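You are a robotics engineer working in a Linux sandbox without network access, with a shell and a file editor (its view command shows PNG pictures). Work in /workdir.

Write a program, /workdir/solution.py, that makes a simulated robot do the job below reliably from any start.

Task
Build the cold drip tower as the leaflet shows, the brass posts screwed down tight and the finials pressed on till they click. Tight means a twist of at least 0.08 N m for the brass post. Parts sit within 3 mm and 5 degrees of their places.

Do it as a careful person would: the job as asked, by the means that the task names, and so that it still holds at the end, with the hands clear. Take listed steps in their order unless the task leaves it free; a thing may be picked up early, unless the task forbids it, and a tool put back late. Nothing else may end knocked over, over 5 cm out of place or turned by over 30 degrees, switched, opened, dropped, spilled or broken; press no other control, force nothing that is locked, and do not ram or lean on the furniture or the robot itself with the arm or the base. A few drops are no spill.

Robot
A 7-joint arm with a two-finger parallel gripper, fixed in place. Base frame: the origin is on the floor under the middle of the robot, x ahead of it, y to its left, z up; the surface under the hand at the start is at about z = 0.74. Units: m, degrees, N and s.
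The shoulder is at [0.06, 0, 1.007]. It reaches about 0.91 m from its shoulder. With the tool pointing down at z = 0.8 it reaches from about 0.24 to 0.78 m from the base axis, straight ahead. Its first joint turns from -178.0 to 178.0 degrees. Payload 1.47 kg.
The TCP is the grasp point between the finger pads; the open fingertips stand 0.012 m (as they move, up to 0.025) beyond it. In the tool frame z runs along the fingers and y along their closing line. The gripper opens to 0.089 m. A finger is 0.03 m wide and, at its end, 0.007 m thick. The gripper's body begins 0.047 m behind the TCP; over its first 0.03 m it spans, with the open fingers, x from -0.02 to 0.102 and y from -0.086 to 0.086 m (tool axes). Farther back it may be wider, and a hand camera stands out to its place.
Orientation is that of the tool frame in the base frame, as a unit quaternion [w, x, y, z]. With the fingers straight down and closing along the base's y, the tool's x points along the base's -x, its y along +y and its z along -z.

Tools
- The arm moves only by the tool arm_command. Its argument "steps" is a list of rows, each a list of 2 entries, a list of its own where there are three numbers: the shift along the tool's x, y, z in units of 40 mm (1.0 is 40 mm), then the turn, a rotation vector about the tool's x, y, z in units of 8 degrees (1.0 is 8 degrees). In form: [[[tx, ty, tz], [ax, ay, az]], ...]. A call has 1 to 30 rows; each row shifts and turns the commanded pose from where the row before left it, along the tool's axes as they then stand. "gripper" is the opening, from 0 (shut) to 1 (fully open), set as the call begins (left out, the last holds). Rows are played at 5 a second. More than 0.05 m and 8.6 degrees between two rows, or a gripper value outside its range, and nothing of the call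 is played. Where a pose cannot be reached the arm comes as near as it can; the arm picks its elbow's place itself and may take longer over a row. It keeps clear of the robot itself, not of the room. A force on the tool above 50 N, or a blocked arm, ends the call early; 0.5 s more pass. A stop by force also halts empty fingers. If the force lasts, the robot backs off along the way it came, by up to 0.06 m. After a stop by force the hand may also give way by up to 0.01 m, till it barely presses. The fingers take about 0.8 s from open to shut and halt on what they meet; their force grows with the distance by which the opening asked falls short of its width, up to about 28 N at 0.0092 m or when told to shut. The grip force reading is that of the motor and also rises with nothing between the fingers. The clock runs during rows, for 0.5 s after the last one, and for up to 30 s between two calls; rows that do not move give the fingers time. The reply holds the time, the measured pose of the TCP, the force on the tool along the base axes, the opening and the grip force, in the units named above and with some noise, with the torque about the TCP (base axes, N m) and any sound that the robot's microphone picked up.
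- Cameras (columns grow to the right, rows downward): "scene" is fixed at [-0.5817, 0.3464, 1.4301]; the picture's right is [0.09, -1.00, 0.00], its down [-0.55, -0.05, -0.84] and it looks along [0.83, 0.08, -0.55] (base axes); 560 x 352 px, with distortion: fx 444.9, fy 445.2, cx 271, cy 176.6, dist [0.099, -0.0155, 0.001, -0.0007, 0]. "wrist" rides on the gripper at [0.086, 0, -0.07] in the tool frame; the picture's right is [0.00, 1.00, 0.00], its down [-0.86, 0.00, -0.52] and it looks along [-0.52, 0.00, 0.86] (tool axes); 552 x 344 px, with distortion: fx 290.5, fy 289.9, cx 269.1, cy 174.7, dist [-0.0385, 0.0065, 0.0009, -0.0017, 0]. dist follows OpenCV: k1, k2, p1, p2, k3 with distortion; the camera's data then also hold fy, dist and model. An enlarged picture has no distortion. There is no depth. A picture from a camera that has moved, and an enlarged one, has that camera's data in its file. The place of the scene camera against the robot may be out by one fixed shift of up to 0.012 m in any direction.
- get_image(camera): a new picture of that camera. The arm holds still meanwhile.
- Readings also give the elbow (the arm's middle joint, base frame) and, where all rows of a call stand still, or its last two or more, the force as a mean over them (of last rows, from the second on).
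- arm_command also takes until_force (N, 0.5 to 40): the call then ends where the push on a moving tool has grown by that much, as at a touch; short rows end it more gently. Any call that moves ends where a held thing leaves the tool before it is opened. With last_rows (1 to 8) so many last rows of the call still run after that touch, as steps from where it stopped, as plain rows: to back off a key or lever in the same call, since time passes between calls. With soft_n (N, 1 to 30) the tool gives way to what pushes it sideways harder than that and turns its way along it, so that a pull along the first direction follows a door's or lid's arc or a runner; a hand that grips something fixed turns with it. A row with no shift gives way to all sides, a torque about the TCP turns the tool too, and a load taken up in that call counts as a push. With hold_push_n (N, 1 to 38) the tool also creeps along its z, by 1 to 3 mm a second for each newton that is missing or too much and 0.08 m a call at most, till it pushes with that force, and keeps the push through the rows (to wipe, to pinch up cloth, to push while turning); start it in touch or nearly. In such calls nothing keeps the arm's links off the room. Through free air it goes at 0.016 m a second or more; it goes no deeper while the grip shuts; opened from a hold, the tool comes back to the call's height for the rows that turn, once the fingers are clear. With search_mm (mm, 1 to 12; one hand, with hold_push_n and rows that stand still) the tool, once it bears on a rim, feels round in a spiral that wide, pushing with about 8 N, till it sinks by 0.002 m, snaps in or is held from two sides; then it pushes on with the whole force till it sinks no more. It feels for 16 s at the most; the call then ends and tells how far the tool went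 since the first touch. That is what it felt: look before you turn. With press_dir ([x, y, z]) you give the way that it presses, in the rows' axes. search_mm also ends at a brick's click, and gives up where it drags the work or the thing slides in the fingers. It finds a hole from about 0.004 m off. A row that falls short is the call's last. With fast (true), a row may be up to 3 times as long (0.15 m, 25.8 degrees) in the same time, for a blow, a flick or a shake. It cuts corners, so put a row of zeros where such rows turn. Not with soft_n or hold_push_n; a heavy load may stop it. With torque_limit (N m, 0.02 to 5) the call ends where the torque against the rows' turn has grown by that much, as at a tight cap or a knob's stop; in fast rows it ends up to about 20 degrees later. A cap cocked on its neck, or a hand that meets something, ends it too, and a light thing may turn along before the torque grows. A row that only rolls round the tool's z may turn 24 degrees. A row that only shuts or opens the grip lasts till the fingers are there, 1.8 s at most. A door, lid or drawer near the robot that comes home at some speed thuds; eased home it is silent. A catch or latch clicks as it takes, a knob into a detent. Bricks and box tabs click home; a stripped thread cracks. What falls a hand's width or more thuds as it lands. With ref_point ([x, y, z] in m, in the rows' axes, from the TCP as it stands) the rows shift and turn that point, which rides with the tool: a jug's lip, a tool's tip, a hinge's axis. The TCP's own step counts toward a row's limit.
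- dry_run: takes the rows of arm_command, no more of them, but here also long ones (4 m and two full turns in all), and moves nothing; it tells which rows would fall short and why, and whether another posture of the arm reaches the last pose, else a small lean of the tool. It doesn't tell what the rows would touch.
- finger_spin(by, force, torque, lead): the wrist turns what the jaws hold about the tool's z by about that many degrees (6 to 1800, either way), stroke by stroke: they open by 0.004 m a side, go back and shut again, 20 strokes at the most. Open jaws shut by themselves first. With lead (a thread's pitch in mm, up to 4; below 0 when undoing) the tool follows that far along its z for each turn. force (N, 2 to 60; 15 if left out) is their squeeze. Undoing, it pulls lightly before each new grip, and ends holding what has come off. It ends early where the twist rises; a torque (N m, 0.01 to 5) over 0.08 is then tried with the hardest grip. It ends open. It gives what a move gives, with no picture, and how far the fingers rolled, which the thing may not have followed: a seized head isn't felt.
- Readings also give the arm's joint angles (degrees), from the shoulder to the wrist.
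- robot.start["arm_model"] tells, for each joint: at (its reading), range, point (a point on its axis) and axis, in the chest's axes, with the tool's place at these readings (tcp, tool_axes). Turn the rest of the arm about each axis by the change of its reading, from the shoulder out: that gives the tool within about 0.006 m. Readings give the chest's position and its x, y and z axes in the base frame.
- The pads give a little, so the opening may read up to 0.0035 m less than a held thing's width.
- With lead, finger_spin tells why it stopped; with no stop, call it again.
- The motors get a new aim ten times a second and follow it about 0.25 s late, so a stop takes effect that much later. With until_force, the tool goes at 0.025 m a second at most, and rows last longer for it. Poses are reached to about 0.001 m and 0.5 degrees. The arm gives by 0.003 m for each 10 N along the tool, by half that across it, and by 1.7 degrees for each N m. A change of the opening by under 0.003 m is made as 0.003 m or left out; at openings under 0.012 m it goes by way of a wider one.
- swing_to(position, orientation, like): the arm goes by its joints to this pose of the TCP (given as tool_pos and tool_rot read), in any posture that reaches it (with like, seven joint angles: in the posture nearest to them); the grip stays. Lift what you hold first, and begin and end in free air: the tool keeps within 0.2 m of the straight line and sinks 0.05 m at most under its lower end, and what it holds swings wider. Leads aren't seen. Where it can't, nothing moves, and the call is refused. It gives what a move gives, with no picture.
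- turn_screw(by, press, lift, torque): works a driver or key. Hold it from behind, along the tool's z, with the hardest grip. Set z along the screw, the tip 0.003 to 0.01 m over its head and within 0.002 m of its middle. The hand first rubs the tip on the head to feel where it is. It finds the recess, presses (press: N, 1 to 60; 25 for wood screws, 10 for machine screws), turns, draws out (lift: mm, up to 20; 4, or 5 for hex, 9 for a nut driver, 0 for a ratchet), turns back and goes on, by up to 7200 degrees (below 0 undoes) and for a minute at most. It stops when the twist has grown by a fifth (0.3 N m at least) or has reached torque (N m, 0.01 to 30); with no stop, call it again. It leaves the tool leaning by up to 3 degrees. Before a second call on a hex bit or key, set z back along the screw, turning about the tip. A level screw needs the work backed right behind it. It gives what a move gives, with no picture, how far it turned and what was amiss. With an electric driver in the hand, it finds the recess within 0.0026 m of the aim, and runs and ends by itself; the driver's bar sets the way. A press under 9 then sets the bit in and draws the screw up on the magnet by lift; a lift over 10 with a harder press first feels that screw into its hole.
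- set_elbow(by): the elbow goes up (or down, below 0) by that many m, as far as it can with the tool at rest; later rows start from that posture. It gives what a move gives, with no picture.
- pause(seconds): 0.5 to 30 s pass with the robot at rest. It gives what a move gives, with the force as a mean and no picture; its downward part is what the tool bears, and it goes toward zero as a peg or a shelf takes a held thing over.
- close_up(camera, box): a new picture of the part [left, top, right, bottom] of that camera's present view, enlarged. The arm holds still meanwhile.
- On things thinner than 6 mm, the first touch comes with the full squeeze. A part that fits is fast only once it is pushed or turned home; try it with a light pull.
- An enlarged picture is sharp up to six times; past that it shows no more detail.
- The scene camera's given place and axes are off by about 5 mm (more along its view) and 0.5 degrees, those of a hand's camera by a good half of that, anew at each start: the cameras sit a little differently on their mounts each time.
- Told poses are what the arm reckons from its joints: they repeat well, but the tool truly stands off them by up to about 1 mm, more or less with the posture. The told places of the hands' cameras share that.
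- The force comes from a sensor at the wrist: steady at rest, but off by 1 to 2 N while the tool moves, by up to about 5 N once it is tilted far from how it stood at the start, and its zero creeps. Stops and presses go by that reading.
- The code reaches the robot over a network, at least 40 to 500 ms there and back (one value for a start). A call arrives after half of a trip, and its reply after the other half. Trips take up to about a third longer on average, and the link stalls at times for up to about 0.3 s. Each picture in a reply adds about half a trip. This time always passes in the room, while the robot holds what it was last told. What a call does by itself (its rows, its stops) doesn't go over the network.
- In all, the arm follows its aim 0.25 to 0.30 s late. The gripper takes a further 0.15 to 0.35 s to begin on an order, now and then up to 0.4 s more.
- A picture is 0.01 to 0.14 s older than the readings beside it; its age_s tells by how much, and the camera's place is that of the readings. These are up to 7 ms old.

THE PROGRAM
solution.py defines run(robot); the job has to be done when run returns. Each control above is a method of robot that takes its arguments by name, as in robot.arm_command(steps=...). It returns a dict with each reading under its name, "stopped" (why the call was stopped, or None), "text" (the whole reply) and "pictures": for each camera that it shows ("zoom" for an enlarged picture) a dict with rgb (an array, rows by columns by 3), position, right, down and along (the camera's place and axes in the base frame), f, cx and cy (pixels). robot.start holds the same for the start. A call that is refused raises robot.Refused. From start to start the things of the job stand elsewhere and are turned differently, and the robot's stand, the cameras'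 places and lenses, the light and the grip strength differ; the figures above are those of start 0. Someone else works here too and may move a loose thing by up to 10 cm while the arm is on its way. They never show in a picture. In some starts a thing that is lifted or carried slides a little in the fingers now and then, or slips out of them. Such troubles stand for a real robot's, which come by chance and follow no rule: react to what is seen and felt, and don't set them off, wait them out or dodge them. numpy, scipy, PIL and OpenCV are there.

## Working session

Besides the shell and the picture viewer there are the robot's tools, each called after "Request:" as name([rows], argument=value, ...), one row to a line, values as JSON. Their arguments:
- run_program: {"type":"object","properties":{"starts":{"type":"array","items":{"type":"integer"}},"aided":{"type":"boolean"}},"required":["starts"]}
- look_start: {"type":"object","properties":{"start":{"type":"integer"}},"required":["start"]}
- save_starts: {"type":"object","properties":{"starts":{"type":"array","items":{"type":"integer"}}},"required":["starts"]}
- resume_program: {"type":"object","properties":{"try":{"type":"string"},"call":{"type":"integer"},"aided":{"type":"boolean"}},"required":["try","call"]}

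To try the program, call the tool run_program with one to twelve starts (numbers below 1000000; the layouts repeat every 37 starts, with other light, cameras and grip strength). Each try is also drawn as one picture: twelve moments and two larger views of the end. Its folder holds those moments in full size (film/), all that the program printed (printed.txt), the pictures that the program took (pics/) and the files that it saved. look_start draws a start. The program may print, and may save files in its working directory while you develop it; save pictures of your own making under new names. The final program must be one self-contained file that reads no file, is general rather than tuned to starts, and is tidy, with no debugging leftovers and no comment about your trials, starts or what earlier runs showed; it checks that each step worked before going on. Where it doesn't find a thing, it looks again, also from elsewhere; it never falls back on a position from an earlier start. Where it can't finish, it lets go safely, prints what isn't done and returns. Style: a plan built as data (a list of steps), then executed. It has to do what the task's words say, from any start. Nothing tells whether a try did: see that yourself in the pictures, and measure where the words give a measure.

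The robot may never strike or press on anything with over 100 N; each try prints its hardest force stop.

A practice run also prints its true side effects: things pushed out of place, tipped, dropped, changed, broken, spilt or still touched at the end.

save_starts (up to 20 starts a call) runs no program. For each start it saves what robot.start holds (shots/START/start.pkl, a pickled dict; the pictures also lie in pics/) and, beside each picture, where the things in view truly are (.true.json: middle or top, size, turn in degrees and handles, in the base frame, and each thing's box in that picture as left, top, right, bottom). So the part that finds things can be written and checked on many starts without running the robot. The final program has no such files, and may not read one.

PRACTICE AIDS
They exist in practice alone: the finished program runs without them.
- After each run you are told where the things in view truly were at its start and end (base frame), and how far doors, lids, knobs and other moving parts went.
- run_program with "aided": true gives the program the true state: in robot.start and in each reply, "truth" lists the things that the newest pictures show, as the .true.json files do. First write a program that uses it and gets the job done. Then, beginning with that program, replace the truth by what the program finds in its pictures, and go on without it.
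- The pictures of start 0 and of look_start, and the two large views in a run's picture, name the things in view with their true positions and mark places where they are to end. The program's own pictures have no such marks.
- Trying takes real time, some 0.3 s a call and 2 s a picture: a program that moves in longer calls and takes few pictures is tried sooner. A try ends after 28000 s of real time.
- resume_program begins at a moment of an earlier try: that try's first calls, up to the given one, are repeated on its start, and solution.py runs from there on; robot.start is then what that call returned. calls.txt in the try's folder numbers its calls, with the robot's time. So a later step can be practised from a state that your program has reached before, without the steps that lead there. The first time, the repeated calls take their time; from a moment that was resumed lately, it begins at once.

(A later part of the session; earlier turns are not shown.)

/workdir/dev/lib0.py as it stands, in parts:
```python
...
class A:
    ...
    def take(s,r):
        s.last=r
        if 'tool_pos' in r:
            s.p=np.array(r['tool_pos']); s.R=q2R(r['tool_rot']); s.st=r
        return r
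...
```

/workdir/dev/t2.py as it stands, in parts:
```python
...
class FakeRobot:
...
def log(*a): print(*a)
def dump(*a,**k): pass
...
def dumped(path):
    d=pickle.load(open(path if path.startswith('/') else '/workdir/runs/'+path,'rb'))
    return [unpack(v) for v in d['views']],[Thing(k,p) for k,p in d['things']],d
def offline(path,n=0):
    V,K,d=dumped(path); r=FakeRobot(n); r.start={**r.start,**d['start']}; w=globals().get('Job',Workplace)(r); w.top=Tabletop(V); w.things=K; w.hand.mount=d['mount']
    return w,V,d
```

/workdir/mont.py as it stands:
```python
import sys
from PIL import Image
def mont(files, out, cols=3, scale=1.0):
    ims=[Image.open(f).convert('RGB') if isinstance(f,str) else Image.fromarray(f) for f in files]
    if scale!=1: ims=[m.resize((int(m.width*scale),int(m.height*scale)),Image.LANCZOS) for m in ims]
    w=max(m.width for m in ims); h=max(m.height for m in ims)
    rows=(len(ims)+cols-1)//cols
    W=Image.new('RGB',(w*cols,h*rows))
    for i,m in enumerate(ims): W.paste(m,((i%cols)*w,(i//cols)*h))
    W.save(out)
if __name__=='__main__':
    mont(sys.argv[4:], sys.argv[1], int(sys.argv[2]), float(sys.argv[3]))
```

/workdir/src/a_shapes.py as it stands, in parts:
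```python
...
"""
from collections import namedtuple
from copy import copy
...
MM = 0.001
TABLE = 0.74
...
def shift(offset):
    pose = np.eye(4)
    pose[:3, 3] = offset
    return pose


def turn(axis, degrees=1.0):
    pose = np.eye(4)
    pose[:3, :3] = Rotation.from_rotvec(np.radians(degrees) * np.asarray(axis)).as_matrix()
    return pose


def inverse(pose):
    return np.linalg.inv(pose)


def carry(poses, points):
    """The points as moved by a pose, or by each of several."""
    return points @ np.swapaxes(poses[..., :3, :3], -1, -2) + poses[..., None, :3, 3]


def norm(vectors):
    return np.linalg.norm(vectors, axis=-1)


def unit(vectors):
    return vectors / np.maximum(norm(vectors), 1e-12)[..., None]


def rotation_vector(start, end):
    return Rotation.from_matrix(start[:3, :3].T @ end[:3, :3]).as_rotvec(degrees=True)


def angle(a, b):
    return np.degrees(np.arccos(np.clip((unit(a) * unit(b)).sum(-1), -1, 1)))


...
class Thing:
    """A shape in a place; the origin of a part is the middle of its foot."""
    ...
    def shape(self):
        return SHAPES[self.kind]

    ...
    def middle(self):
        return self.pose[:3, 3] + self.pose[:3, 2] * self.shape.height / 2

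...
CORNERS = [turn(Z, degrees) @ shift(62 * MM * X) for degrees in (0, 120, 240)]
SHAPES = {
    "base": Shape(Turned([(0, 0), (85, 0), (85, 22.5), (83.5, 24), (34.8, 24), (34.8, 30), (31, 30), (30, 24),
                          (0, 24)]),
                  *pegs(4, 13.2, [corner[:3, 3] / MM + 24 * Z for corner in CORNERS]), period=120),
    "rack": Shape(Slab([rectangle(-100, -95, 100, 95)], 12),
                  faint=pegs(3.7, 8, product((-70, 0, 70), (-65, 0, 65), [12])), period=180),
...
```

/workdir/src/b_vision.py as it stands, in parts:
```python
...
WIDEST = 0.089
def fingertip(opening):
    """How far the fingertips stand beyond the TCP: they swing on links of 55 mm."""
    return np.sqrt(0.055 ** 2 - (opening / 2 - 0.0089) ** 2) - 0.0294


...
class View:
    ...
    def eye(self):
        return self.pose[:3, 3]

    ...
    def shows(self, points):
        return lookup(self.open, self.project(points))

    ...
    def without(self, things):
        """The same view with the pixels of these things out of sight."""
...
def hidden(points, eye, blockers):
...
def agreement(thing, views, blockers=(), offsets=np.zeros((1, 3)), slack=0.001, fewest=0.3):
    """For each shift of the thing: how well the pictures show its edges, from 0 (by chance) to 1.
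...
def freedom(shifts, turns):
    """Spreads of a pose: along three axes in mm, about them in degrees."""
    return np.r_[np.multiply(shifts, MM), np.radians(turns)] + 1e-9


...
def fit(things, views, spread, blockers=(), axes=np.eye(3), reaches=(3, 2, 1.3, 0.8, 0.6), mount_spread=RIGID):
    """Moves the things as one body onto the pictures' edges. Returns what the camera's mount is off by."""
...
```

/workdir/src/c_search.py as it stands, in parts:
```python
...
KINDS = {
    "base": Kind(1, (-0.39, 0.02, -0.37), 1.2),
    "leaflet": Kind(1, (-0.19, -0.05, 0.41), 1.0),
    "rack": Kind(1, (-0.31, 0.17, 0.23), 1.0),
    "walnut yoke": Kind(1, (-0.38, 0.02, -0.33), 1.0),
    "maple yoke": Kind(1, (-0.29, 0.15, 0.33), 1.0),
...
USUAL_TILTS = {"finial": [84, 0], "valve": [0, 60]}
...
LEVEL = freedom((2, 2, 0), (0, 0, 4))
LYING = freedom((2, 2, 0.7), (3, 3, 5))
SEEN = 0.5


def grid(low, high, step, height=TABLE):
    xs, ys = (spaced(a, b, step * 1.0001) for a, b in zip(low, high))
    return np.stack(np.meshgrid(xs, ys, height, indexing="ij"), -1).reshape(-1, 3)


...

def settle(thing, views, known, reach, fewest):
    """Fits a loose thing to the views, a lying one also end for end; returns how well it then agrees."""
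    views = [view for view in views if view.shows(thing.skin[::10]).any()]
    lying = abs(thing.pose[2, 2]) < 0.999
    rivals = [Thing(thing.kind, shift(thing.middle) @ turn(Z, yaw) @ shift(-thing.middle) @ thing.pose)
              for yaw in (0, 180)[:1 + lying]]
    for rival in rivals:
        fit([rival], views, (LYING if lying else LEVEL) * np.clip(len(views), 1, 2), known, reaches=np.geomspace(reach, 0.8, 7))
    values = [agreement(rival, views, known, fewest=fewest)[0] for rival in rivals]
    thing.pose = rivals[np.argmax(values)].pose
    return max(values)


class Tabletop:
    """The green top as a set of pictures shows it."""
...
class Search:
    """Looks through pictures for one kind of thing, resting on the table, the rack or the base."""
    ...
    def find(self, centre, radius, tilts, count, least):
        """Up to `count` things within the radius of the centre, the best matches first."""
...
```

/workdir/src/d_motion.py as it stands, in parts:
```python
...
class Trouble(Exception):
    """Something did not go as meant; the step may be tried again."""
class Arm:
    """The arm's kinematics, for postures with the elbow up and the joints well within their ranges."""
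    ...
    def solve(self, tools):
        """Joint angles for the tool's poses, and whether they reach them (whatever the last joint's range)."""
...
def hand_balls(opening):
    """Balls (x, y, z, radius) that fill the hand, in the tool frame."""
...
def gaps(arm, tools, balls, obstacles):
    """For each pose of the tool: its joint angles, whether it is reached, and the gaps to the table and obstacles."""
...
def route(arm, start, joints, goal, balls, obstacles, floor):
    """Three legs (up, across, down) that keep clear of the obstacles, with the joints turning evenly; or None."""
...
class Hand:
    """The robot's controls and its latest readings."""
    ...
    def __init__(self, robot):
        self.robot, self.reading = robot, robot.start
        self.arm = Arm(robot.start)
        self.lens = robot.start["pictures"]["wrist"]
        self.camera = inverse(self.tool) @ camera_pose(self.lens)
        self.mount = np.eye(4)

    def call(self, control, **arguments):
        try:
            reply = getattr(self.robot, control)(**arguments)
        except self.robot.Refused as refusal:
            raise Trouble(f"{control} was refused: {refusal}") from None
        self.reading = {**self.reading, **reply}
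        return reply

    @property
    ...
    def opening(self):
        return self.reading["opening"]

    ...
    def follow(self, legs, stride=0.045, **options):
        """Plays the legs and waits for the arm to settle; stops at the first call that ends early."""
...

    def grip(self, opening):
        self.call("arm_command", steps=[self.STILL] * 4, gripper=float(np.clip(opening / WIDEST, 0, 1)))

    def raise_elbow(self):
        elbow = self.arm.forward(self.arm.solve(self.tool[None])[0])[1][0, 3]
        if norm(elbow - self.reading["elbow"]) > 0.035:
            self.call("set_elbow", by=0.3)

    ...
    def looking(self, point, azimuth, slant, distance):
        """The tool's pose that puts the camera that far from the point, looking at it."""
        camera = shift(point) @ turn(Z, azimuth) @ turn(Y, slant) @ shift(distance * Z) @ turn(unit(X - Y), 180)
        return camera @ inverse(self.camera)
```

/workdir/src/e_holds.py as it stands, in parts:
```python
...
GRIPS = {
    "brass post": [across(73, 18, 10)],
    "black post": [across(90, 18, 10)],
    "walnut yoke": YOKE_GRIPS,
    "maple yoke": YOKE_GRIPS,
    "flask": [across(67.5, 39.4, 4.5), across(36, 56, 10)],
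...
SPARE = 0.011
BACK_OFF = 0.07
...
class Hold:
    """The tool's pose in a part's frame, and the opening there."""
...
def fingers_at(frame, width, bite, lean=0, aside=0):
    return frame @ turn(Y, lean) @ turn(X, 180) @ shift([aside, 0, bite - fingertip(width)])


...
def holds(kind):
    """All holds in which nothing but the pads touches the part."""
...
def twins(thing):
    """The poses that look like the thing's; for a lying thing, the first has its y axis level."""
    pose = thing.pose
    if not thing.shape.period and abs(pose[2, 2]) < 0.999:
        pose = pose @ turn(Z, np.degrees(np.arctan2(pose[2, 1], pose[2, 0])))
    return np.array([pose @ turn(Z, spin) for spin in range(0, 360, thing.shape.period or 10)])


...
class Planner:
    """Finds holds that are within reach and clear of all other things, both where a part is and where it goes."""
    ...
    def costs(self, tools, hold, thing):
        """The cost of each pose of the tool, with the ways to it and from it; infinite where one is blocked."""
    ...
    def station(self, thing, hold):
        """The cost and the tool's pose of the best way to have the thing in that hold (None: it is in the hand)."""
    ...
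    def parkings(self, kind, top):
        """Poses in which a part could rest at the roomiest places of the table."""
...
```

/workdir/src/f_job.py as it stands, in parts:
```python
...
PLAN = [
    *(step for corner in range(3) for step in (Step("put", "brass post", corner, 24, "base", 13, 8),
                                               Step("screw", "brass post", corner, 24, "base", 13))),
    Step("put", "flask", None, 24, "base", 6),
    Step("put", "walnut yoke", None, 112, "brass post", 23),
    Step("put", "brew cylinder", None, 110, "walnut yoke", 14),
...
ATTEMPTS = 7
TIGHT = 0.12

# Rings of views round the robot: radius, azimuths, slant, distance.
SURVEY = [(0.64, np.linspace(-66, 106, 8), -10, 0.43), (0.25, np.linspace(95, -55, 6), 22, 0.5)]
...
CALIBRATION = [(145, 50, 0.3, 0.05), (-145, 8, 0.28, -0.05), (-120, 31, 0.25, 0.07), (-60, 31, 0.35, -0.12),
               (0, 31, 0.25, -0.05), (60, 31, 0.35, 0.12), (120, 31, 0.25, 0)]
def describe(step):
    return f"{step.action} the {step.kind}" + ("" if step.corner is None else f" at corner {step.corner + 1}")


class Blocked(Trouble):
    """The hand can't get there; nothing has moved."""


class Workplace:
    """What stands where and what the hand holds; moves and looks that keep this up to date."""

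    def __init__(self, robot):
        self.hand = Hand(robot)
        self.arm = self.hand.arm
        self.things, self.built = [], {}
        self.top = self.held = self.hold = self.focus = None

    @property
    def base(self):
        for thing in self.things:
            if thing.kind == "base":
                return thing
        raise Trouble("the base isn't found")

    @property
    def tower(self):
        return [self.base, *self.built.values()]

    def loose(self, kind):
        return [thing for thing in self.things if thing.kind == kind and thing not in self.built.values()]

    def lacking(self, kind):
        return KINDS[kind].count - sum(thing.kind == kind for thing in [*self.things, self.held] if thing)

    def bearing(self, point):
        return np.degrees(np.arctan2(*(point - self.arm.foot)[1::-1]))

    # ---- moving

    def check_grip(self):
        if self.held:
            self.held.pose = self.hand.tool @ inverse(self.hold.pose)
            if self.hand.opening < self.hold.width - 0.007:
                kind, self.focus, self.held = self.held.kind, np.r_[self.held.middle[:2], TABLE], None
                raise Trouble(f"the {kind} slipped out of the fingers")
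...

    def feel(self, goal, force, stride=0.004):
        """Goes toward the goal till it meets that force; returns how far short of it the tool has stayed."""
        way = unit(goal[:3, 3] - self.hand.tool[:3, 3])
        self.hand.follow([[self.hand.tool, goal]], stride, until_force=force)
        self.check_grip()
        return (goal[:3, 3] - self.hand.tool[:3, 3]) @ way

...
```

View /tmp/m.png

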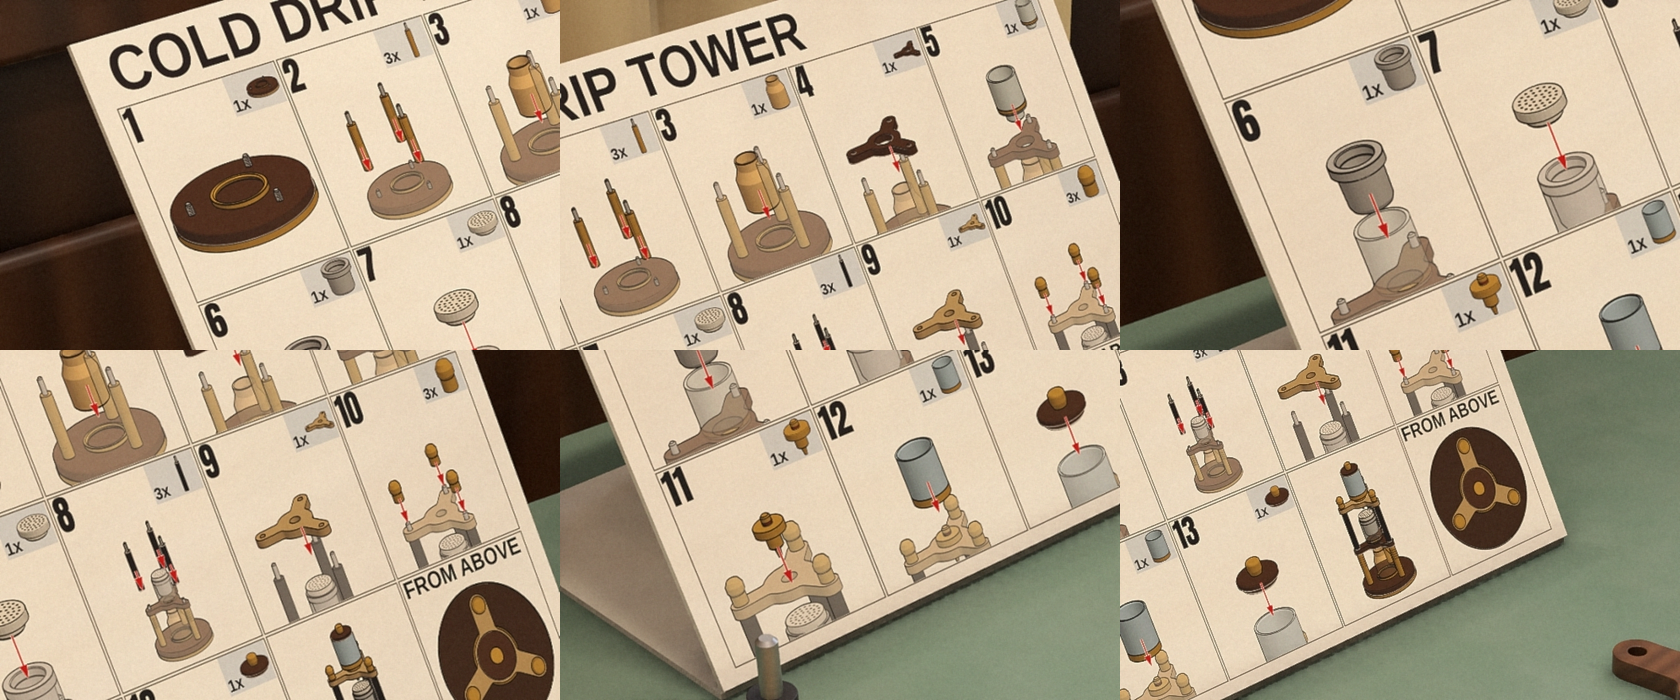

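```bash
cd /workdir && cp -r src /tmp/src_bak1 && python3 - <<'E'
import re
p='src/d_motion.py'; s=open(p).read()
a=s.index("    def feel(self, goal, force, stride=0.004):"); b=s.index("    def raise_elbow")
s=s[:a]+'''    def grip(self, opening):
        if opening != self.asked:
            self.call("arm_command", steps=[self.STILL] * 4, gripper=min(1.0, opening / WIDEST))
            self.asked = opening

'''+s[b:]
s=s.replace('''        self.mount = np.eye(4)

    def call''','''        self.mount, self.asked = np.eye(4), None

    def call''')
open(p,'w').write(s)

p='src/f_job.py'; s=open(p).read()
a=s.index("class Blocked(Trouble):")
head=s[:a]
open(p,'w').write(head+'''class Blocked(Trouble):
    """The hand can't get there; nothing has moved."""


class Workplace:
    """What stands where and what the hand holds; moves and looks that keep this up to date."""

    def __init__(self, robot):
        self.hand = Hand(robot)
        self.arm = self.hand.arm
        self.things, self.done = [], {}
        self.top = self.held = self.hold = self.doubt = self.refuge = None

    @property
    def base(self):
        for thing in self.things:
            if thing.kind == "base":
                return thing
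        raise Trouble("the base isn't found")

    @property
    def tower(self):
        return [self.base, *dict.fromkeys(self.done.values())]

    def loose(self, kind):
        return [thing for thing in self.things if thing.kind == kind and thing not in self.done.values()]

    def lacking(self, kind):
        return KINDS[kind].count - sum(thing.kind == kind for thing in [*self.things, self.held] if thing)

    def besides(self, *things):
        return [thing for thing in [*self.things, self.held] if thing and thing not in things]

    def forget(self, thing):
        self.things.remove(thing)
        self.done = {step: part for step, part in self.done.items() if part is not thing}

    def bearing(self, point):
        return np.degrees(np.arctan2(*(point - self.arm.foot)[1::-1]))

    def surprise(self, point, words):
        """The trouble to raise when things near the point need a new look."""
        self.doubt = np.r_[point[:2], TABLE]
        return Trouble(words)

    # ---- moving

    def check_grip(self):
        if self.held:
            self.held.pose = self.hand.tool @ inverse(self.hold.pose)
            if self.hand.opening < self.hold.width - 0.007:
                lost, self.held = self.held, None
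                raise self.surprise(lost.middle, f"the {lost.kind} slipped out of the fingers")

    def move(self, legs, **options):
        stopped = self.hand.follow(legs, **options)["stopped"]
        self.check_grip()
        if stopped:
            raise self.surprise(self.hand.tool[:3, 3], f"the arm was stopped ({stopped})")

    def slide(self, goal, stride=0.02):
        """Goes straight to the goal and makes sure that it is there."""
        for attempt in range(3):
            miss = norm(self.hand.tool[:3, 3] - goal[:3, 3]) + 0.001 * norm(rotation_vector(self.hand.tool, goal))
            if miss < 0.0007:
                return
            if attempt: log('   slide miss', round(miss, 4), self.hand.joints)  #DEV
            if attempt and miss > 0.002:
                self.hand.raise_elbow()
            self.move([[self.hand.tool, goal]], stride=stride)
        if norm(self.hand.tool[:3, 3] - goal[:3, 3]) > 0.003:
            raise Trouble("the arm fell short")

    def feel(self, goal, force, stride=0.004):
        """Goes toward the goal till it meets that force; returns how far short of it the tool has stayed."""
        way = unit(goal[:3, 3] - self.hand.tool[:3, 3])
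        self.hand.follow([[self.hand.tool, goal]], stride, until_force=force)
        self.check_grip()
        return (goal[:3, 3] - self.hand.tool[:3, 3]) @ way

    def withdraw(self):
        """Goes back the way it came, if the hand is among things."""
        if self.refuge is not None:
            refuge, self.refuge = self.refuge, None
            self.move([[self.hand.tool, refuge]], stride=0.012)

    def travel(self, goal, opening=0.0):
        """Goes to the goal over all that stands in the way; an empty hand takes that opening."""
        self.withdraw()
        hand, floor = self.hand, 0.16 if self.loose("leaflet") else 0.27
        balls = hand_balls(hand.opening if self.held else opening)
        if self.held:
            load = carry(inverse(self.hold.pose), self.held.shape.skin)
            balls, floor = np.vstack([balls, np.pad(load, ((0, 0), (0, 1)))]), 0.09
        column = np.array([shift(rise * Z) @ goal for rise in (0, 0.03, 0.06)])
        if gaps(self.arm, column, balls, self.things)[2].min() < 0:
            raise Blocked("there is no room for the hand")
        legs = route(self.arm, hand.tool, hand.joints, goal, np.vstack([balls, hand_balls(hand.opening)]),
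                     self.things, floor)
        if legs is None:
            raise Blocked("there is no free way for the hand")
        hand.raise_elbow()
        self.move(legs[:2])
        hand.raise_elbow()
        if not self.held:
            hand.grip(opening)
        self.move([[hand.tool, goal]], stride=0.03)

    # ---- looking

    def wide_view(self):
        view = self.hand.wide_view()
        return view.without([self.held]) if self.held else view

    def views_from(self, choices, take):
        """A view from the first free pose of each choice."""
        views = []
        for poses in choices:
            for pose in poses:
                try:
                    self.travel(pose)
                except Blocked:
                    continue
                views.append(take())
                break
        return views

    def survey(self, offset):
        return self.views_from(
            ([self.hand.looking(self.arm.foot + radius * turn(Z, azimuth)[:3, 0], azimuth, slant, distance + more)
              for more in (0, 0.06, 0.12)]
             for radius, azimuths, slant, distance in SURVEY for azimuth in azimuths + offset), self.wide_view)

    def views_round(self, point, take):
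        return self.views_from(
            ([self.hand.looking(point, self.bearing(point) + share * azimuth, slant, distance) @ shift(-0.04 * X)
              for share, slant, distance in product((1, 0.5), (22, 0, -22), (0.32, 0.4, 0.48))]
             for azimuth in (-110, 0, 110)), take)

    def calibrate(self):
        """Finds the camera's true place on the hand, and with it the base's studs."""
        base, hand = self.base, self.hand
        views = self.views_from(
            ([hand.looking(base.middle, self.bearing(base.middle) + azimuth, slant * share, distance) @ shift(side * Y)
              for share in (1, 0.6)] for azimuth, slant, distance, side in CALIBRATION),
            lambda: hand.view([base], 0.02))
        for reaches in ((8, 6, 4, 3, 2), (2, 1.5, 1, 0.8, 0.6)):
            hand.mount = hand.mount @ fit([base], views, freedom((5, 5, 0), (0, 0, 5)), reaches=reaches,
                                          mount_spread=freedom((4, 4, 4), (0.5, 0.5, 0.5)))
            base.pose = max((base.pose @ turn(Z, yaw) for yaw in range(-60, 60, 3)),
                            key=lambda pose: agreement(Thing("base", pose), views)[0])
        log('calibrated', len(views), agreement(base, views), hand.mount[:3, 3] * 1000, rotation_vector(np.eye(4), hand.mount))  #DEV
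        if len(views) < 3 or agreement(base, views)[0] < 0.7:
            self.things.remove(base)
            hand.mount = np.eye(4)
            raise Trouble("the base isn't seen clearly")

    def search(self, kinds, views, centre, radius):
        """Adds the lacking things that the views show: the clear ones first, those that have fallen or lean last."""
        for (least, unusual), kind in product(((0.7, 0), (0.55, 0), (SEEN, 1), (SEEN, 2), (0.45, 0)), kinds):
            tilts = [USUAL_TILTS.get(kind, [0]), SHAPES[kind].stable_tilts, range(12, 180, 12)][unusual]
            if self.lacking(kind) and not (unusual and (SHAPES[kind].period or kind == "cup")):
                search = Search(kind, views, self.top, self.things)
                self.things += search.find(centre, radius, tilts, self.lacking(kind), least)
                log(' search', kind, least, unusual, self.lacking(kind), [round(float(v), 2) for v, _ in search.matches[:6]])  #DEV

    def begin(self):
        for offset in (0, 12, -6):
            views = self.survey(offset)
            self.top, self.things = Tabletop(views), []
            self.search(["base", "leaflet"], views, self.arm.foot, 0.95)
            try:
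                self.calibrate()
            except Trouble as trouble:
                print(f"Looking again: {trouble}.")
                continue
            for view in views:
                view.pose = view.told @ self.hand.mount
            for leaflet in self.loose("leaflet"):
                fit([leaflet], views, LEVEL)
            self.search(KINDS, views, self.arm.foot, 0.95)
            dump('survey', views, self)  #DEV
            return
        raise Trouble("the base isn't found")

    def confirm(self, thing, views):
        """Whether the views show a loose thing about where it was; its pose is brought up to date."""
        trial = copy(thing)
        value = settle(trial, views, self.besides(thing), 4, 0.3)
        log('   confirm', thing.kind, round(value, 2), (trial.middle - thing.middle) * 1000)  #DEV
        if value > FAINT:
            thing.pose = trial.pose
        return value > FAINT

    def follow_tower(self, views):
        """Brings the place of the base, and of all that is built on it, up to date."""
        tower, base = self.tower, copy(self.base)
        if settle(base, views, self.besides(self.base), 4, 0.3) < SEEN:
            for base in Search("base", views, self.top, self.besides(*tower)).find(base.middle, 0.15, [0], 1, FAINT):
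                break
        trials = [[Thing(thing.kind, base.pose @ turn(Z, yaw) @ inverse(self.base.pose) @ thing.pose) for thing in tower]
                  for yaw in (0, 120, 240)]
        best = max(trials, key=lambda trial: sum(agreement(thing, views, trial, slack=0.003)[0] for thing in trial)
                   + 0.2 * (trial is trials[0]))
        fit(best, views, LEVEL, self.besides(*tower))
        log('   tower', agreement(best[0], views, best), (best[0].middle - self.base.middle) * 1000, rotation_vector(self.base.pose, best[0].pose))  #DEV
        if agreement(best[0], views, best)[0] > SEEN:
            for thing, seen in zip(tower, best):
                thing.pose = seen.pose

    def check_things(self, views):
        """Forgets the loose things that the views should show and don't."""
        if in_sight(self.base, views, []) > 1.5:
            self.follow_tower(views)
        for thing in self.besides(self.held, *self.tower):
            if in_sight(thing, views, self.besides(thing)) > 1.2 and not self.confirm(thing, views):
                self.forget(thing)
''')

open('src/g_build.py','w').write('''

class Job(Workplace):
    """The actions of the plan, and what to do when one of them goes wrong."""

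    def goal(self, step):
        corner = np.eye(4) if step.corner is None else CORNERS[step.corner]
        return Thing(step.kind, self.base.pose @ corner @ shift(step.height * MM * Z))

    def part(self, step):
        """The part that an earlier step has put where this one works."""
        return next(part for put, part in self.done.items() if (put.kind, put.corner) == (step.kind, step.corner))

    def in_place(self, thing, step):
        goal = self.goal(step)
        off = (thing.pose[:3, 3] - goal.pose[:3, 3]) / MM
        turned = min(angle(thing.pose[:3, 0], twin[:3, 0]) for twin in twins(goal)) if goal.shape.period else 0
        return (norm(off[:2]) < 3 and -3 < off[2] < step.proud + 2
                and max(turned, angle(thing.pose[:3, 2], Z)) < 4 + step.proud)

    # ---- close looks

    def sighting(self, step, views, others):
        """The part as the views show it at or over its place, or None."""
        part = self.goal(step)
        rises = np.outer(np.arange(-2, step.depth + 6), MM * Z)
        values = agreement(part, views, others, rises, 0.0015) - 3 * norm(rises)
        part.pose = shift(rises[values.argmax()]) @ part.pose
        fit([part], views, freedom((0.7, 0.7, 2), (1.5, 1.5, 1.5)), others)
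        value = agreement(part, views, others)[0]
        log('   sighting', step.kind, round(value, 2), (part.pose[:3, 3] - self.goal(step).pose[:3, 3]) * 1000, round(angle(part.pose[:3, 2], Z), 1))  #DEV
        return part if value > FAINT else None

    def check_part(self, step, part):
        """Withdraws and makes sure that the part has stayed in its place."""
        self.withdraw()
        view = self.hand.view([part])
        seen = self.sighting(step, [view], self.besides(part))
        show(f'check', view, [seen or part], self)  #DEV
        if not (seen and self.in_place(seen, step)):
            raise self.surprise(part.middle, f"the {step.kind} isn't seen in its place")
        part.pose = shift(seen.pose[:3, 3] - part.pose[:3, 3]) @ part.pose

    def seat(self, step):
        """The part's place, corrected by a close look at what it goes onto."""
        goal = self.goal(step)
        known = [thing for thing in self.tower
                 if thing.kind == step.onto and norm((thing.middle - goal.middle)[:2]) < 0.07]
        seats, others, view = [copy(thing) for thing in known], self.besides(*known), self.hand.view(known)
        axis = np.mean([thing.pose[:3, 3] for thing in known], axis=0)
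        if step.onto != "base":
            goal.pose[:2, 3] = axis[:2]
        fit(seats, [view], freedom((1.5, 1.5, 0), (0, 0, 1)), others)
        value = np.mean([agreement(thing, [view], others + seats, fewest=0.15)[0] for thing in seats])
        before, goal.pose = goal.middle, seats[0].pose @ inverse(known[0].pose) @ goal.pose
        log('   seat', step.onto, round(value, 2), (goal.middle - before) * 1000, (goal.middle - self.goal(step).middle) * 1000)  #DEV
        show(f'seat', view, seats, self, others)  #DEV
        if value < FAINT:
            raise self.surprise(self.base.middle, f"the {step.onto} isn't seen where it was")
        return goal

    def measure_hold(self):
        """Finds how the part sits in the fingers now: it may have slid along the pads or swung between them."""
        tool, held = self.hand.tool, self.held
        view, pads = self.hand.view([held]), tool @ shift((fingertip(self.hold.width) - 0.008) * Z)
        slides = grid((-0.016, -0.016), (0.016, 0.016), 0.0015, 0) @ np.array([tool[:3, 0], tool[:3, 2], tool[:3, 1]])
        rough = []
        for swing in range(-30, 31, 5):
            trial = Thing(held.kind, pads @ turn(Y, swing) @ inverse(pads) @ held.pose)
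            values = agreement(trial, [view], (), slides, 0.0015) - 4 * norm(slides) - 0.002 * abs(swing)
            rough.append((values.max(), Thing(held.kind, shift(slides[values.argmax()]) @ trial.pose)))
        trials = [copy(held), max(rough, key=lambda match: match[0])[1]]
        for trial, spread in zip(trials, (0.5, 2)):
            fit([trial], [view], spread * freedom((1, 0.4, 1), (0.7, 2, 0.7)), axes=tool[:3, :3])
        values = np.array([agreement(trial, [view])[0] for trial in trials]) - [0, 0.05]
        best = trials[values.argmax()]
        log('   in hand', values, [(((t.middle - held.middle) @ tool[:3, :3] * 1000).round(1).tolist(), Rotation.from_matrix(tool[:3, :3].T @ t.pose[:3, :3] @ held.pose[:3, :3].T @ tool[:3, :3]).as_rotvec(degrees=True).round(1).tolist()) for t in trials])  #DEV
        if values.max() > FAINT:
            held.pose, self.hold = best.pose, Hold(inverse(best.pose) @ tool, self.hold.width)
        show(f'hand', view, [held], self, [])  #DEV

    def release_pose(self, target):
        """The tool's pose, turned least from the present one, that has the held part as the target is."""
        poses = twins(target)
        if not target.shape.period:
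            lean = Rotation.align_vectors(target.pose[:3, 2], self.held.pose[:3, 2])[0].as_matrix()
            poses[:, :3, :3] = lean @ self.held.pose[:3, :3]
        return min(poses @ self.hold.pose, key=lambda tool: norm(rotation_vector(self.hand.tool, tool)))

    # ---- taking and leaving

    def close_in(self, tool):
        hover = tool @ shift(-BACK_OFF * Z)
        self.slide(hover)
        self.refuge = hover
        if self.feel(tool, TOUCH, 0.005) > 0.003:
            raise self.surprise(tool[:3, 3], "the fingers met something on their way")
        self.slide(tool)

    def pick(self, way):
        thing, hold, hand = way.source, way.hold, self.hand
        self.travel(way.grasp @ shift(-BACK_OFF * Z), hold.width + SPARE)
        view = hand.view([thing], 0.02)
        found = self.confirm(thing, [view])
        show(f'pick', view, [thing], self)  #DEV
        if not found:
            raise self.surprise(thing.middle, f"the {thing.kind} isn't seen where it was")
        tools = twins(thing) @ hold.pose
        grasp = min(tools, key=lambda tool: norm(rotation_vector(way.grasp, tool)))
        if np.isinf(Planner(self.arm, self.things).costs(grasp[None], hold, thing)[0]):
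            raise Trouble(f"the {thing.kind} needs another hold")
        self.close_in(grasp)
        hand.grip(0)
        log('   gripped', round(hand.opening, 4), hold.width, hand.reading['force'])  #DEV
        if not -0.005 < hand.opening - hold.width < 0.002:
            hand.grip(hold.width + SPARE)
            raise self.surprise(thing.middle, f"the fingers didn't close on the {thing.kind} as meant")
        self.forget(thing)
        self.held, self.hold, self.refuge = Thing(thing.kind, hand.tool @ inverse(hold.pose)), hold, None
        self.move([[hand.tool, shift(0.025 * Z) @ hand.tool]], stride=0.006)

    def let_go(self, pose):
        """Opens the fingers; the part is then taken to rest in that pose."""
        part, self.held = Thing(self.held.kind, pose), None
        self.things.append(part)
        self.hand.grip(self.hold.width + SPARE)
        self.refuge = self.hand.tool @ shift(-BACK_OFF * Z)
        return part

    def park(self, target, release):
        self.travel(shift(0.03 * Z) @ release)
        self.measure_hold()
        release = self.release_pose(target)
        self.slide(shift(0.02 * Z) @ release)
        if self.feel(shift(-0.008 * Z) @ release, TOUCH) > 0.014:
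            raise self.surprise(target.middle, "something lies where the part was to rest")
        self.let_go(target.pose)
        self.withdraw()

    def insert(self, step, release):
        hand, over = self.hand, shift((step.depth + 5) * MM * Z)
        self.travel(shift(0.022 * Z) @ over @ release)
        for _ in range(2):
            self.measure_hold()
            goal, planned = self.seat(step), release
            release = self.release_pose(goal)
            self.slide(over @ release, 0.01)
            if norm(release[:3, 3] - planned[:3, 3]) < 0.003:
                break
        self.refuge, beyond = hand.tool, shift(-0.005 * Z) @ release
        proud = self.feel(beyond, TOUCH, 0.003) / MM - 5
        log('   touch', round(proud, 1), (hand.tool[:3, 3] - release[:3, 3]) * 1000, hand.reading['force'], hand.reading['stopped'])  #DEV
        if proud > step.depth - 3 > step.proud:
            hand.call("arm_command", steps=[hand.STILL] * 5, hold_push_n=8, search_mm=4,
                      press_dir=(-hand.tool[2, :3]).tolist())
            self.check_grip()
            proud = (hand.tool[2, 3] - release[2, 3]) / MM
            log('   searched', round(proud, 1), (hand.tool[:3, 3] - release[:3, 3]) * 1000, hand.reading['force'], hand.reading['stopped'])  #DEV
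        for force in (12, 20):
            if step.proud + 1.5 < proud < step.depth - 3:
                proud = self.feel(shift((release[2, 3] - 0.01 - hand.tool[2, 3]) * Z) @ hand.tool, force, 0.003) / MM - 10
                log('   pushed', round(proud, 1), (hand.tool[:3, 3] - release[:3, 3]) * 1000, hand.reading['force'], hand.reading['stopped'])  #DEV
        if not -4 < proud < step.proud + 1.5:
            raise Trouble(f"the {step.kind} didn't go home")
        return self.let_go(shift(np.clip(proud, 0, step.proud) * MM * Z) @ goal.pose)

    def reach(self, part, hold):
        """Hovers over a part of the tower; returns the tool's pose for that hold."""
        tool = Planner(self.arm, self.things).station(part, hold)[1]
        if tool is None:
            raise self.surprise(part.middle, f"there is no room for the hand at the {part.kind}")
        self.travel(tool @ shift(-BACK_OFF * Z), hold.width and hold.width + SPARE)
        return tool

    # ---- the actions of the plan

    def put(self, step):
        for part in self.loose(step.kind):
            if self.in_place(part, step):
                return part
        for _ in range(3):
            goal, sources = self.goal(step), [None] if self.held else self.loose(step.kind)
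            if not sources:
                raise self.surprise(self.base.middle, f"no {step.kind} is found")
            planner = Planner(self.arm, self.things)
            way = planner.way(sources, [self.hold] if self.held else holds(step.kind), goal,
                              planner.parkings(step.kind, self.top))
            log('  way', round(way.cost, 2), 'to goal' if way.target is goal else 'to parking', 'tilts', [t is not None and round(angle(t[:3, 2], -Z)) for t in (way.grasp, way.release)], way.hold.width)  #DEV
            if not self.held:
                self.pick(way)
            if way.target is goal:
                part = self.insert(step, way.release)
                self.check_part(step, part)
                return part
            self.park(way.target, way.release)
        raise Trouble(f"the {step.kind} can't be turned the right way up")

    def screw(self, step):
        post, hand = self.part(step), self.hand
        tool = self.reach(post, Hold(fingers_at(*GRIPS[step.kind][0]), GRIPS[step.kind][0][1]))
        tool[:2, 3] = self.seat(step).middle[:2]
        self.close_in(tool)
        for _ in range(3):
            reply = hand.call("finger_spin", by=1800, lead=1.25, torque=TIGHT, force=20)
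            hand.asked = None
            log('   spin', reply['stopped'], (hand.tool[:3, 3] - tool[:3, 3]) * 1000, reply['text'][-300:])  #DEV
            if tight := "rose to the torque" in reply["text"]:
                break
        hand.grip(GRIPS[step.kind][0][1] + SPARE)
        self.refuge = hand.tool @ shift(-BACK_OFF * Z)
        if not tight:
            raise self.surprise(post.middle, "the post doesn't get tight")
        self.check_part(step, post)
        return post

    def press(self, step):
        finial, hand = self.part(step), self.hand
        tool = self.reach(finial, Hold(fingers_at(shift((finial.shape.height + 0.008) * Z), 0, 0), 0))
        self.close_in(tool)
        if self.feel(shift(-0.016 * Z) @ tool, TOUCH, 0.002) < 0.002:
            raise self.surprise(finial.middle, "the fingertips didn't meet the finial")
        log('   on finial', (hand.tool[2, 3] + 0 - fingertip(0) - self.goal(step).pose[2, 3] - finial.shape.height) * 1000, hand.reading['force'], hand.reading['text'][-200:])  #DEV
        for force in (12, 24, 38):
            reply = hand.call("arm_command", steps=[hand.STILL] * 8, hold_push_n=force)
            log('   pressed', force, (hand.tool[2, 3] + 0 - fingertip(0) - self.goal(step).pose[2, 3] - finial.shape.height) * 1000, hand.reading['force'], reply['text'][-200:])  #DEV
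            if "click" in reply["text"]:
                break
        self.check_part(step, finial)
        return finial

    # ---- carrying out the plan

    def look_again(self, step):
        """Looks round the place in doubt and, while things are lacking, over the whole table."""
        centre, self.doubt = self.doubt, None
        for views, centre, radius in ((lambda: self.views_round(centre, self.wide_view), centre, 0.25),
                                      (lambda: self.survey(np.random.uniform(-8, 8)), self.arm.foot, 0.95)):
            views = views()
            self.check_things(views)
            self.search(KINDS, views, centre, radius)
            dump(f'again{len(os.listdir())}', views, self)  #DEV
            if not any(self.lacking(kind) for kind in KINDS):
                break

    def carry_out(self, plan):
        attempts = Counter()
        while steps := [step for step in plan if step not in self.done]:
            step = steps[0]
            attempts[step] += 1
            if attempts[step] > ATTEMPTS:
                return
            log('STEP', describe(step), 't', self.hand.reading['t'], 'real', round(time.time() - _T0), 'calls', self.hand.calls)  #DEV
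            try:
                self.withdraw()
                if self.doubt is not None:
                    self.look_again(step)
                self.done[step] = getattr(self, step.action)(step)
            except Trouble as trouble:
                print(f"Trying to {describe(step)}: {trouble}.")
                log('TROUBLE', trouble)  #DEV
            save(self)  #DEV
''')
p='src/a_shapes.py'; s=open(p).read()
s=s.replace("from collections import namedtuple","from collections import Counter, namedtuple")
open(p,'w').write(s)
p='src/c_search.py'; s=open(p).read()
s=s.replace("SEEN = 0.5\n","SEEN, FAINT = 0.5, 0.4\n")
s=s.replace('''def settle(thing''','''def in_sight(thing, views, blockers):
    """How many times over the views would show the thing."""
    probes = carry(thing.pose, thing.shape.core)
    return sum((view.shows(probes) & ~hidden(probes, view.eye, blockers)).mean() for view in views)


def settle(thing''')
open(p,'w').write(s)
p='src/f_job.py'; s=open(p).read()
s=s.replace("TIGHT = 0.12\n","TIGHT = 0.12\nTOUCH = 5\n")
open(p,'w').write(s)
p='src/d_motion.py'; s=open(p).read()
s=s.replace('''        self.reading = {**self.reading, **reply}
''','''        self.reading = {**self.reading, **reply}
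        self.calls = getattr(self, 'calls', 0) + 1  #DEV
''')
open(p,'w').write(s)
E
cat >> dev/t2.py <<'E'
def show(*a,**k): pass
def save(*a,**k): pass
E
cat > dev/plan_test.py <<'E'
exec(open('/workdir/dev/t2.py').read())
def getworld(n):
    w,V,d=offline(f'013_start{n}/survey.pkl',n); return w
def simulate(w,verbose=True):
    out=[]; tool=w.hand.tool; 
    for step in PLAN:
        t=time.time(); P=Planner(w.arm,w.things)
        if step.action=='put':
            if not w.loose(step.kind): out.append(f'{step.kind}: NONE'); g=w.goal(step); w.things.append(g); w.done[step]=g; continue
            g=w.goal(step)
            try: way=P.way(w.loose(step.kind),holds(step.kind),g,P.parkings(step.kind,w.top))
            except Trouble as e:
                out.append(f'{step.kind}: FAIL {time.time()-t:.0f}s'); w.things.remove(w.loose(step.kind)[0]); w.things.append(g); w.done[step]=g; continue
            rs=''
            q=w.arm.solve(tool[None])[0][0]; hov=way.grasp@shift(-BACK_OFF*Z)
            if route(w.arm,tool,q,hov,hand_balls(way.hold.width+SPARE),w.things,.16) is None: rs+=' NOROUTE1'
            w.things.remove(way.source); load=carry(inverse(way.hold.pose),g.shape.skin); balls=np.vstack([hand_balls(way.hold.width),np.pad(load,((0,0),(0,1)))])
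            s0=shift(.025*Z)@way.grasp
            if route(w.arm,s0,w.arm.solve(s0[None])[0][0],shift((step.depth+27)*MM*Z)@way.release,balls,w.things,.09) is None: rs+=' NOROUTE2'
            tool=way.release@shift(-BACK_OFF*Z)
            out.append(f"{step.kind[:8]}: {way.cost:.1f} {'' if way.target is g else 'PARK '}{angle(way.grasp[:3,2],-Z):.0f}/{angle(way.release[:3,2],-Z):.0f} w{way.hold.width*1000:.0f} {time.time()-t:.0f}s{rs}")
            w.things.append(g); w.done[step]=g
        else:
            part=w.part(step)
            hold=Hold(fingers_at(*GRIPS[step.kind][0]),.018) if step.action=='screw' else Hold(fingers_at(shift(.037*Z),0,0),0)
            c,tl=P.station(part,hold)
            if step.action=='screw':
                gp=gaps(w.arm,twins(part)@hold.pose,hold.balls,[k for k in w.things if k is not part])[2].min()
                if gp<.01: out.append(f'SWEEP {gp:.3f}')
            if c>1: out.append(f'{step.action} {c:.1f}')
            if tl is not None: tool=tl@shift(-BACK_OFF*Z)
    return out
if __name__=='__main__':
    for n in map(int,sys.argv[1:]): print(n,'; '.join(simulate(getworld(n))),flush=True)
E
(timeout 550 python3 dev/plan_test.py 0 3 5 6 7 > /tmp/o1 2>&1 & timeout 550 python3 dev/plan_test.py 1 8 10 11 > /tmp/o2 2>&1; wait); cat /tmp/o1 /tmp/o2
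```

```text
0 brass po: 0.0 0/0 w18 1s; brass po: 0.0 0/0 w18 1s; brass po: 0.0 0/0 w18 0s; flask: 0.0 0/0 w39 0s; walnut y: 1.0 0/0 w26 0s; brew cyl: 0.2 0/0 w52 0s; sieve: 2.2 0/0 w54 3s; spreader: 4.7 0/0 w48 1s; black po: 0.0 0/0 w18 1s; black po: 0.0 0/0 w18 0s; black po: 0.4 15/15 w18 1s; maple yo: 1.5 0/0 w26 0s; finial: 7.9 7/90 w22 6s; finial: 8.0 9/90 w22 6s; finial: FAIL 99s; valve: 3.5 0/0 w38 1s; water cy: 0.0 0/0 w58 0s; lid: 0.0 0/0 w20 0s
3 brass po: 0.0 0/0 w18 1s; brass po: 0.0 0/0 w18 0s; brass po: 0.0 0/0 w18 0s; flask: 0.0 0/0 w39 0s; walnut y: 0.9 0/0 w26 0s; brew cyl: 0.0 0/0 w52 0s; sieve: 2.2 0/0 w54 3s; spreader: 0.6 PARK 15/15 w48 3s; black po: 0.0 0/0 w18 1s; black po: 0.0 0/0 w18 0s; black po: 0.0 0/0 w18 0s; maple yo: 1.4 0/0 w26 0s; finial: 1.3 0/0 w22 2s; finial: 6.2 53/30 w22 4s; finial: 9.5 9/75 w22 5s; valve: 2.1 0/0 w38 1s; water cy: 0.4 15/15 w58 1s; lid: 0.0 0/0 w20 0s
5 brass po: 0.0 0/0 w18 1s; brass po: 0.2 0/0 w18 0s; brass po: 0.0 0/0 w18 0s; flask: 0.0 0/0 w39 0s; walnut y: 1.0 0/0 w26 0s; brew cyl: 0.0 0/0 w52 0s; sieve: 2.2 0/0 w54 3s; spreader: 4.5 0/0 w48 1s; black po: 0.0 0/0 w18 1s; black po: 0.0 0/0 w18 1s; black po: 0.0 0/0 w18 0s; maple yo: 5.3 30/30 w26 1s; finial: 8.5 8/90 w22 7s; finial: 8.7 38/45 w22 6s; finial: 9.4 40/45 w22 5s; valve: 2.0 PARK 45/14 w38 6s; water cy: 0.0 0/0 w58 0s; lid: 0.0 0/0 w20 0s
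6 brass po: 0.1 0/0 w18 1s; brass po: 0.0 0/0 w18 1s; brass po: 0.0 0/0 w18 0s; flask: 0.0 0/0 w39 0s; walnut y: 0.9 0/0 w26 0s; brew cyl: 1.9 30/30 w52 2s; sieve: 2.7 15/15 w54 3s; spreader: 2.6 0/0 w48 1s; black po: 0.0 0/0 w18 1s; black po: 0.0 0/0 w18 0s; black po: 0.0 0/0 w18 0s; maple yo: 0.9 0/0 w26 0s; finial: 8.0 4/90 w22 6s; finial: 8.5 5/90 w22 6s; finial: 4.6 PARK 9/6 w29 50s; valve: 2.8 0/0 w38 1s; water cy: 0.2 0/0 w58 0s; lid: 0.0 0/0 w20 0s
7 brass po: 0.0 0/0 w18 1s; brass po: 0.4 15/15 w18 1s; screw 1.2; brass po: 0.1 0/0 w18 0s; flask: 0.1 0/0 w39 0s; walnut y: 1.0 0/0 w26 0s; brew cyl: 0.0 0/0 w52 0s; sieve: 2.2 0/0 w54 3s; spreader: 2.6 0/0 w48 1s; black po: 0.0 0/0 w18 1s; black po: 0.0 0/0 w18 0s; black po: 0.0 0/0 w18 0s; maple yo: 6.5 30/30 w26 1s; finial: 7.7 5/90 w22 6s; finial: 7.9 38/45 w22 6s; finial: 3.4 PARK 6/6 w29 49s; valve: 4.2 15/15 w38 1s; water cy: 0.7 15/15 w58 1s; lid: 4.6 45/45 w20 4s
1 brass po: 0.0 0/0 w18 1s; brass po: 0.4 15/15 w18 1s; screw 1.4; brass po: 0.4 15/15 w18 1s; screw 1.5; flask: 0.7 15/15 w39 1s; walnut y: 1.0 0/0 w26 0s; brew cyl: 3.9 30/30 w52 2s; sieve: 2.5 0/0 w54 3s; spreader: 2.6 0/0 w48 1s; black po: 0.0 0/0 w18 1s; black po: 0.0 0/0 w18 1s; black po: 0.0 0/0 w18 0s; maple yo: 1.0 0/0 w26 0s; finial: 7.7 5/90 w22 6s; finial: 8.3 6/90 w22 6s; finial: 8.8 40/45 w22 5s; valve: NONE; water cy: 0.4 15/15 w58 1s; lid: 0.0 0/0 w20 0s
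8 brass po: 0.4 15/15 w18 2s; brass po: 0.4 15/15 w18 1s; screw 1.7; brass po: 0.0 0/0 w18 0s; flask: 2.0 30/30 w39 2s; walnut y: 1.0 0/0 w26 0s; brew cyl: 0.0 0/0 w52 0s; sieve: 2.3 0/0 w54 3s; spreader: 0.7 PARK 15/15 w48 3s; black po: 0.0 0/0 w18 1s; black po: 0.0 0/0 w18 1s; black po: 0.0 0/0 w18 0s; maple yo: 1.1 0/0 w26 0s; finial: 8.2 51/30 w22 6s; finial: 8.4 6/90 w22 6s; finial: 2.6 PARK 3/6 w29 52s; valve: 3.7 15/15 w38 1s; water cy: 5.8 45/45 w58 4s; lid: 1.1 15/15 w20 1s
10 brass po: 0.0 0/0 w18 1s; brass po: 0.0 0/0 w18 0s; brass po: 0.0 0/0 w18 0s; flask: 0.4 15/15 w39 1s; walnut y: 1.0 0/0 w26 0s; brew cyl: 0.0 0/0 w52 0s; sieve: 2.2 0/0 w54 3s; spreader: 3.1 0/0 w48 1s; black po: 0.0 0/0 w18 1s; black po: 0.0 0/0 w18 1s; black po: 0.0 0/0 w18 0s; maple yo: 6.6 30/30 w26 1s; finial: 7.7 51/30 w22 6s; finial: 9.4 56/30 w22 6s; finial: 11.0 23/105 w22 6s; valve: 3.7 15/15 w38 1s; water cy: 0.1 0/0 w58 0s; lid: 0.0 0/0 w20 0s
11 brass po: 0.4 15/15 w18 2s; screw 1.3; brass po: 0.4 15/15 w18 1s; screw 1.5; brass po: 0.0 0/0 w18 0s; flask: 0.4 15/15 w39 1s; walnut y: 0.9 0/0 w26 0s; brew cyl: 0.0 0/0 w52 0s; sieve: 2.2 0/0 w54 3s; spreader: 4.3 0/0 w48 1s; black po: 0.0 0/0 w18 1s; black po: 0.0 0/0 w18 0s; black po: 0.0 0/0 w18 0s; maple yo: 1.0 0/0 w26 0s; finial: 7.7 5/90 w22 5s; finial: 8.5 54/30 w22 5s NOROUTE1; finial: FAIL 98s; valve: 3.8 PARK 45/16 w38 9s; water cy: 0.0 0/0 w58 1s; lid: 0.0 0/0 w20 0s
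```

```bash
cd /workdir && cat > dev/top.py <<'E'
def topview(things,arm,corners=None,S=700,lo=(-0.25,-0.55),span=1.45):
    m=np.full((S,S,3),255,np.uint8)
    def px(p): return np.stack([S-(p[...,1]-lo[1])/span*S,S-(p[...,0]-lo[0])/span*S],-1)
    if corners is not None: cv2.polylines(m,[np.int32(px(np.array(corners)))],True,(0,160,0))
    for r in (.3,.72): cv2.circle(m,tuple(np.int32(px(arm.foot))),int(r/span*S),(200,200,200))
    cv2.circle(m,tuple(np.int32(px(arm.foot))),int(.07/span*S),(100,100,100))
    for t in things:
        for u in px(t.skin): cv2.circle(m,tuple(np.int32(u)),0,(255,0,0) if t.kind in('finial','valve') else (60,60,60))
        if t.kind=='finial': cv2.line(m,tuple(np.int32(px(t.middle))),tuple(np.int32(px(t.middle+t.pose[:3,2]*.04))),(0,0,255))
        cv2.putText(m,t.kind[:4],tuple(np.int32(px(t.middle))+[6,-6]),0,.35,(0,90,200))
    return m
E
cat > /tmp/a.py <<'E'
exec(open('/workdir/dev/t2.py').read()); exec(open('/workdir/dev/top.py').read())
ims=[]
for n in (0,11,5,3,8,6):
    V,K,d=dumped(f'013_start{n}/survey.pkl'); r=FakeRobot(n); m=topview(K,Arm({**r.start,**d['start']}),d['corners'],S=600); cv2.putText(m,str(n),(10,30),0,1,(0,0,0)); ims.append(m)
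cv2.imwrite('/tmp/m.png',np.vstack([np.hstack(ims[:3]),np.hstack(ims[3:])])[...,::-1])
E
python3 /tmp/a.py
```

```text
(no output)
```

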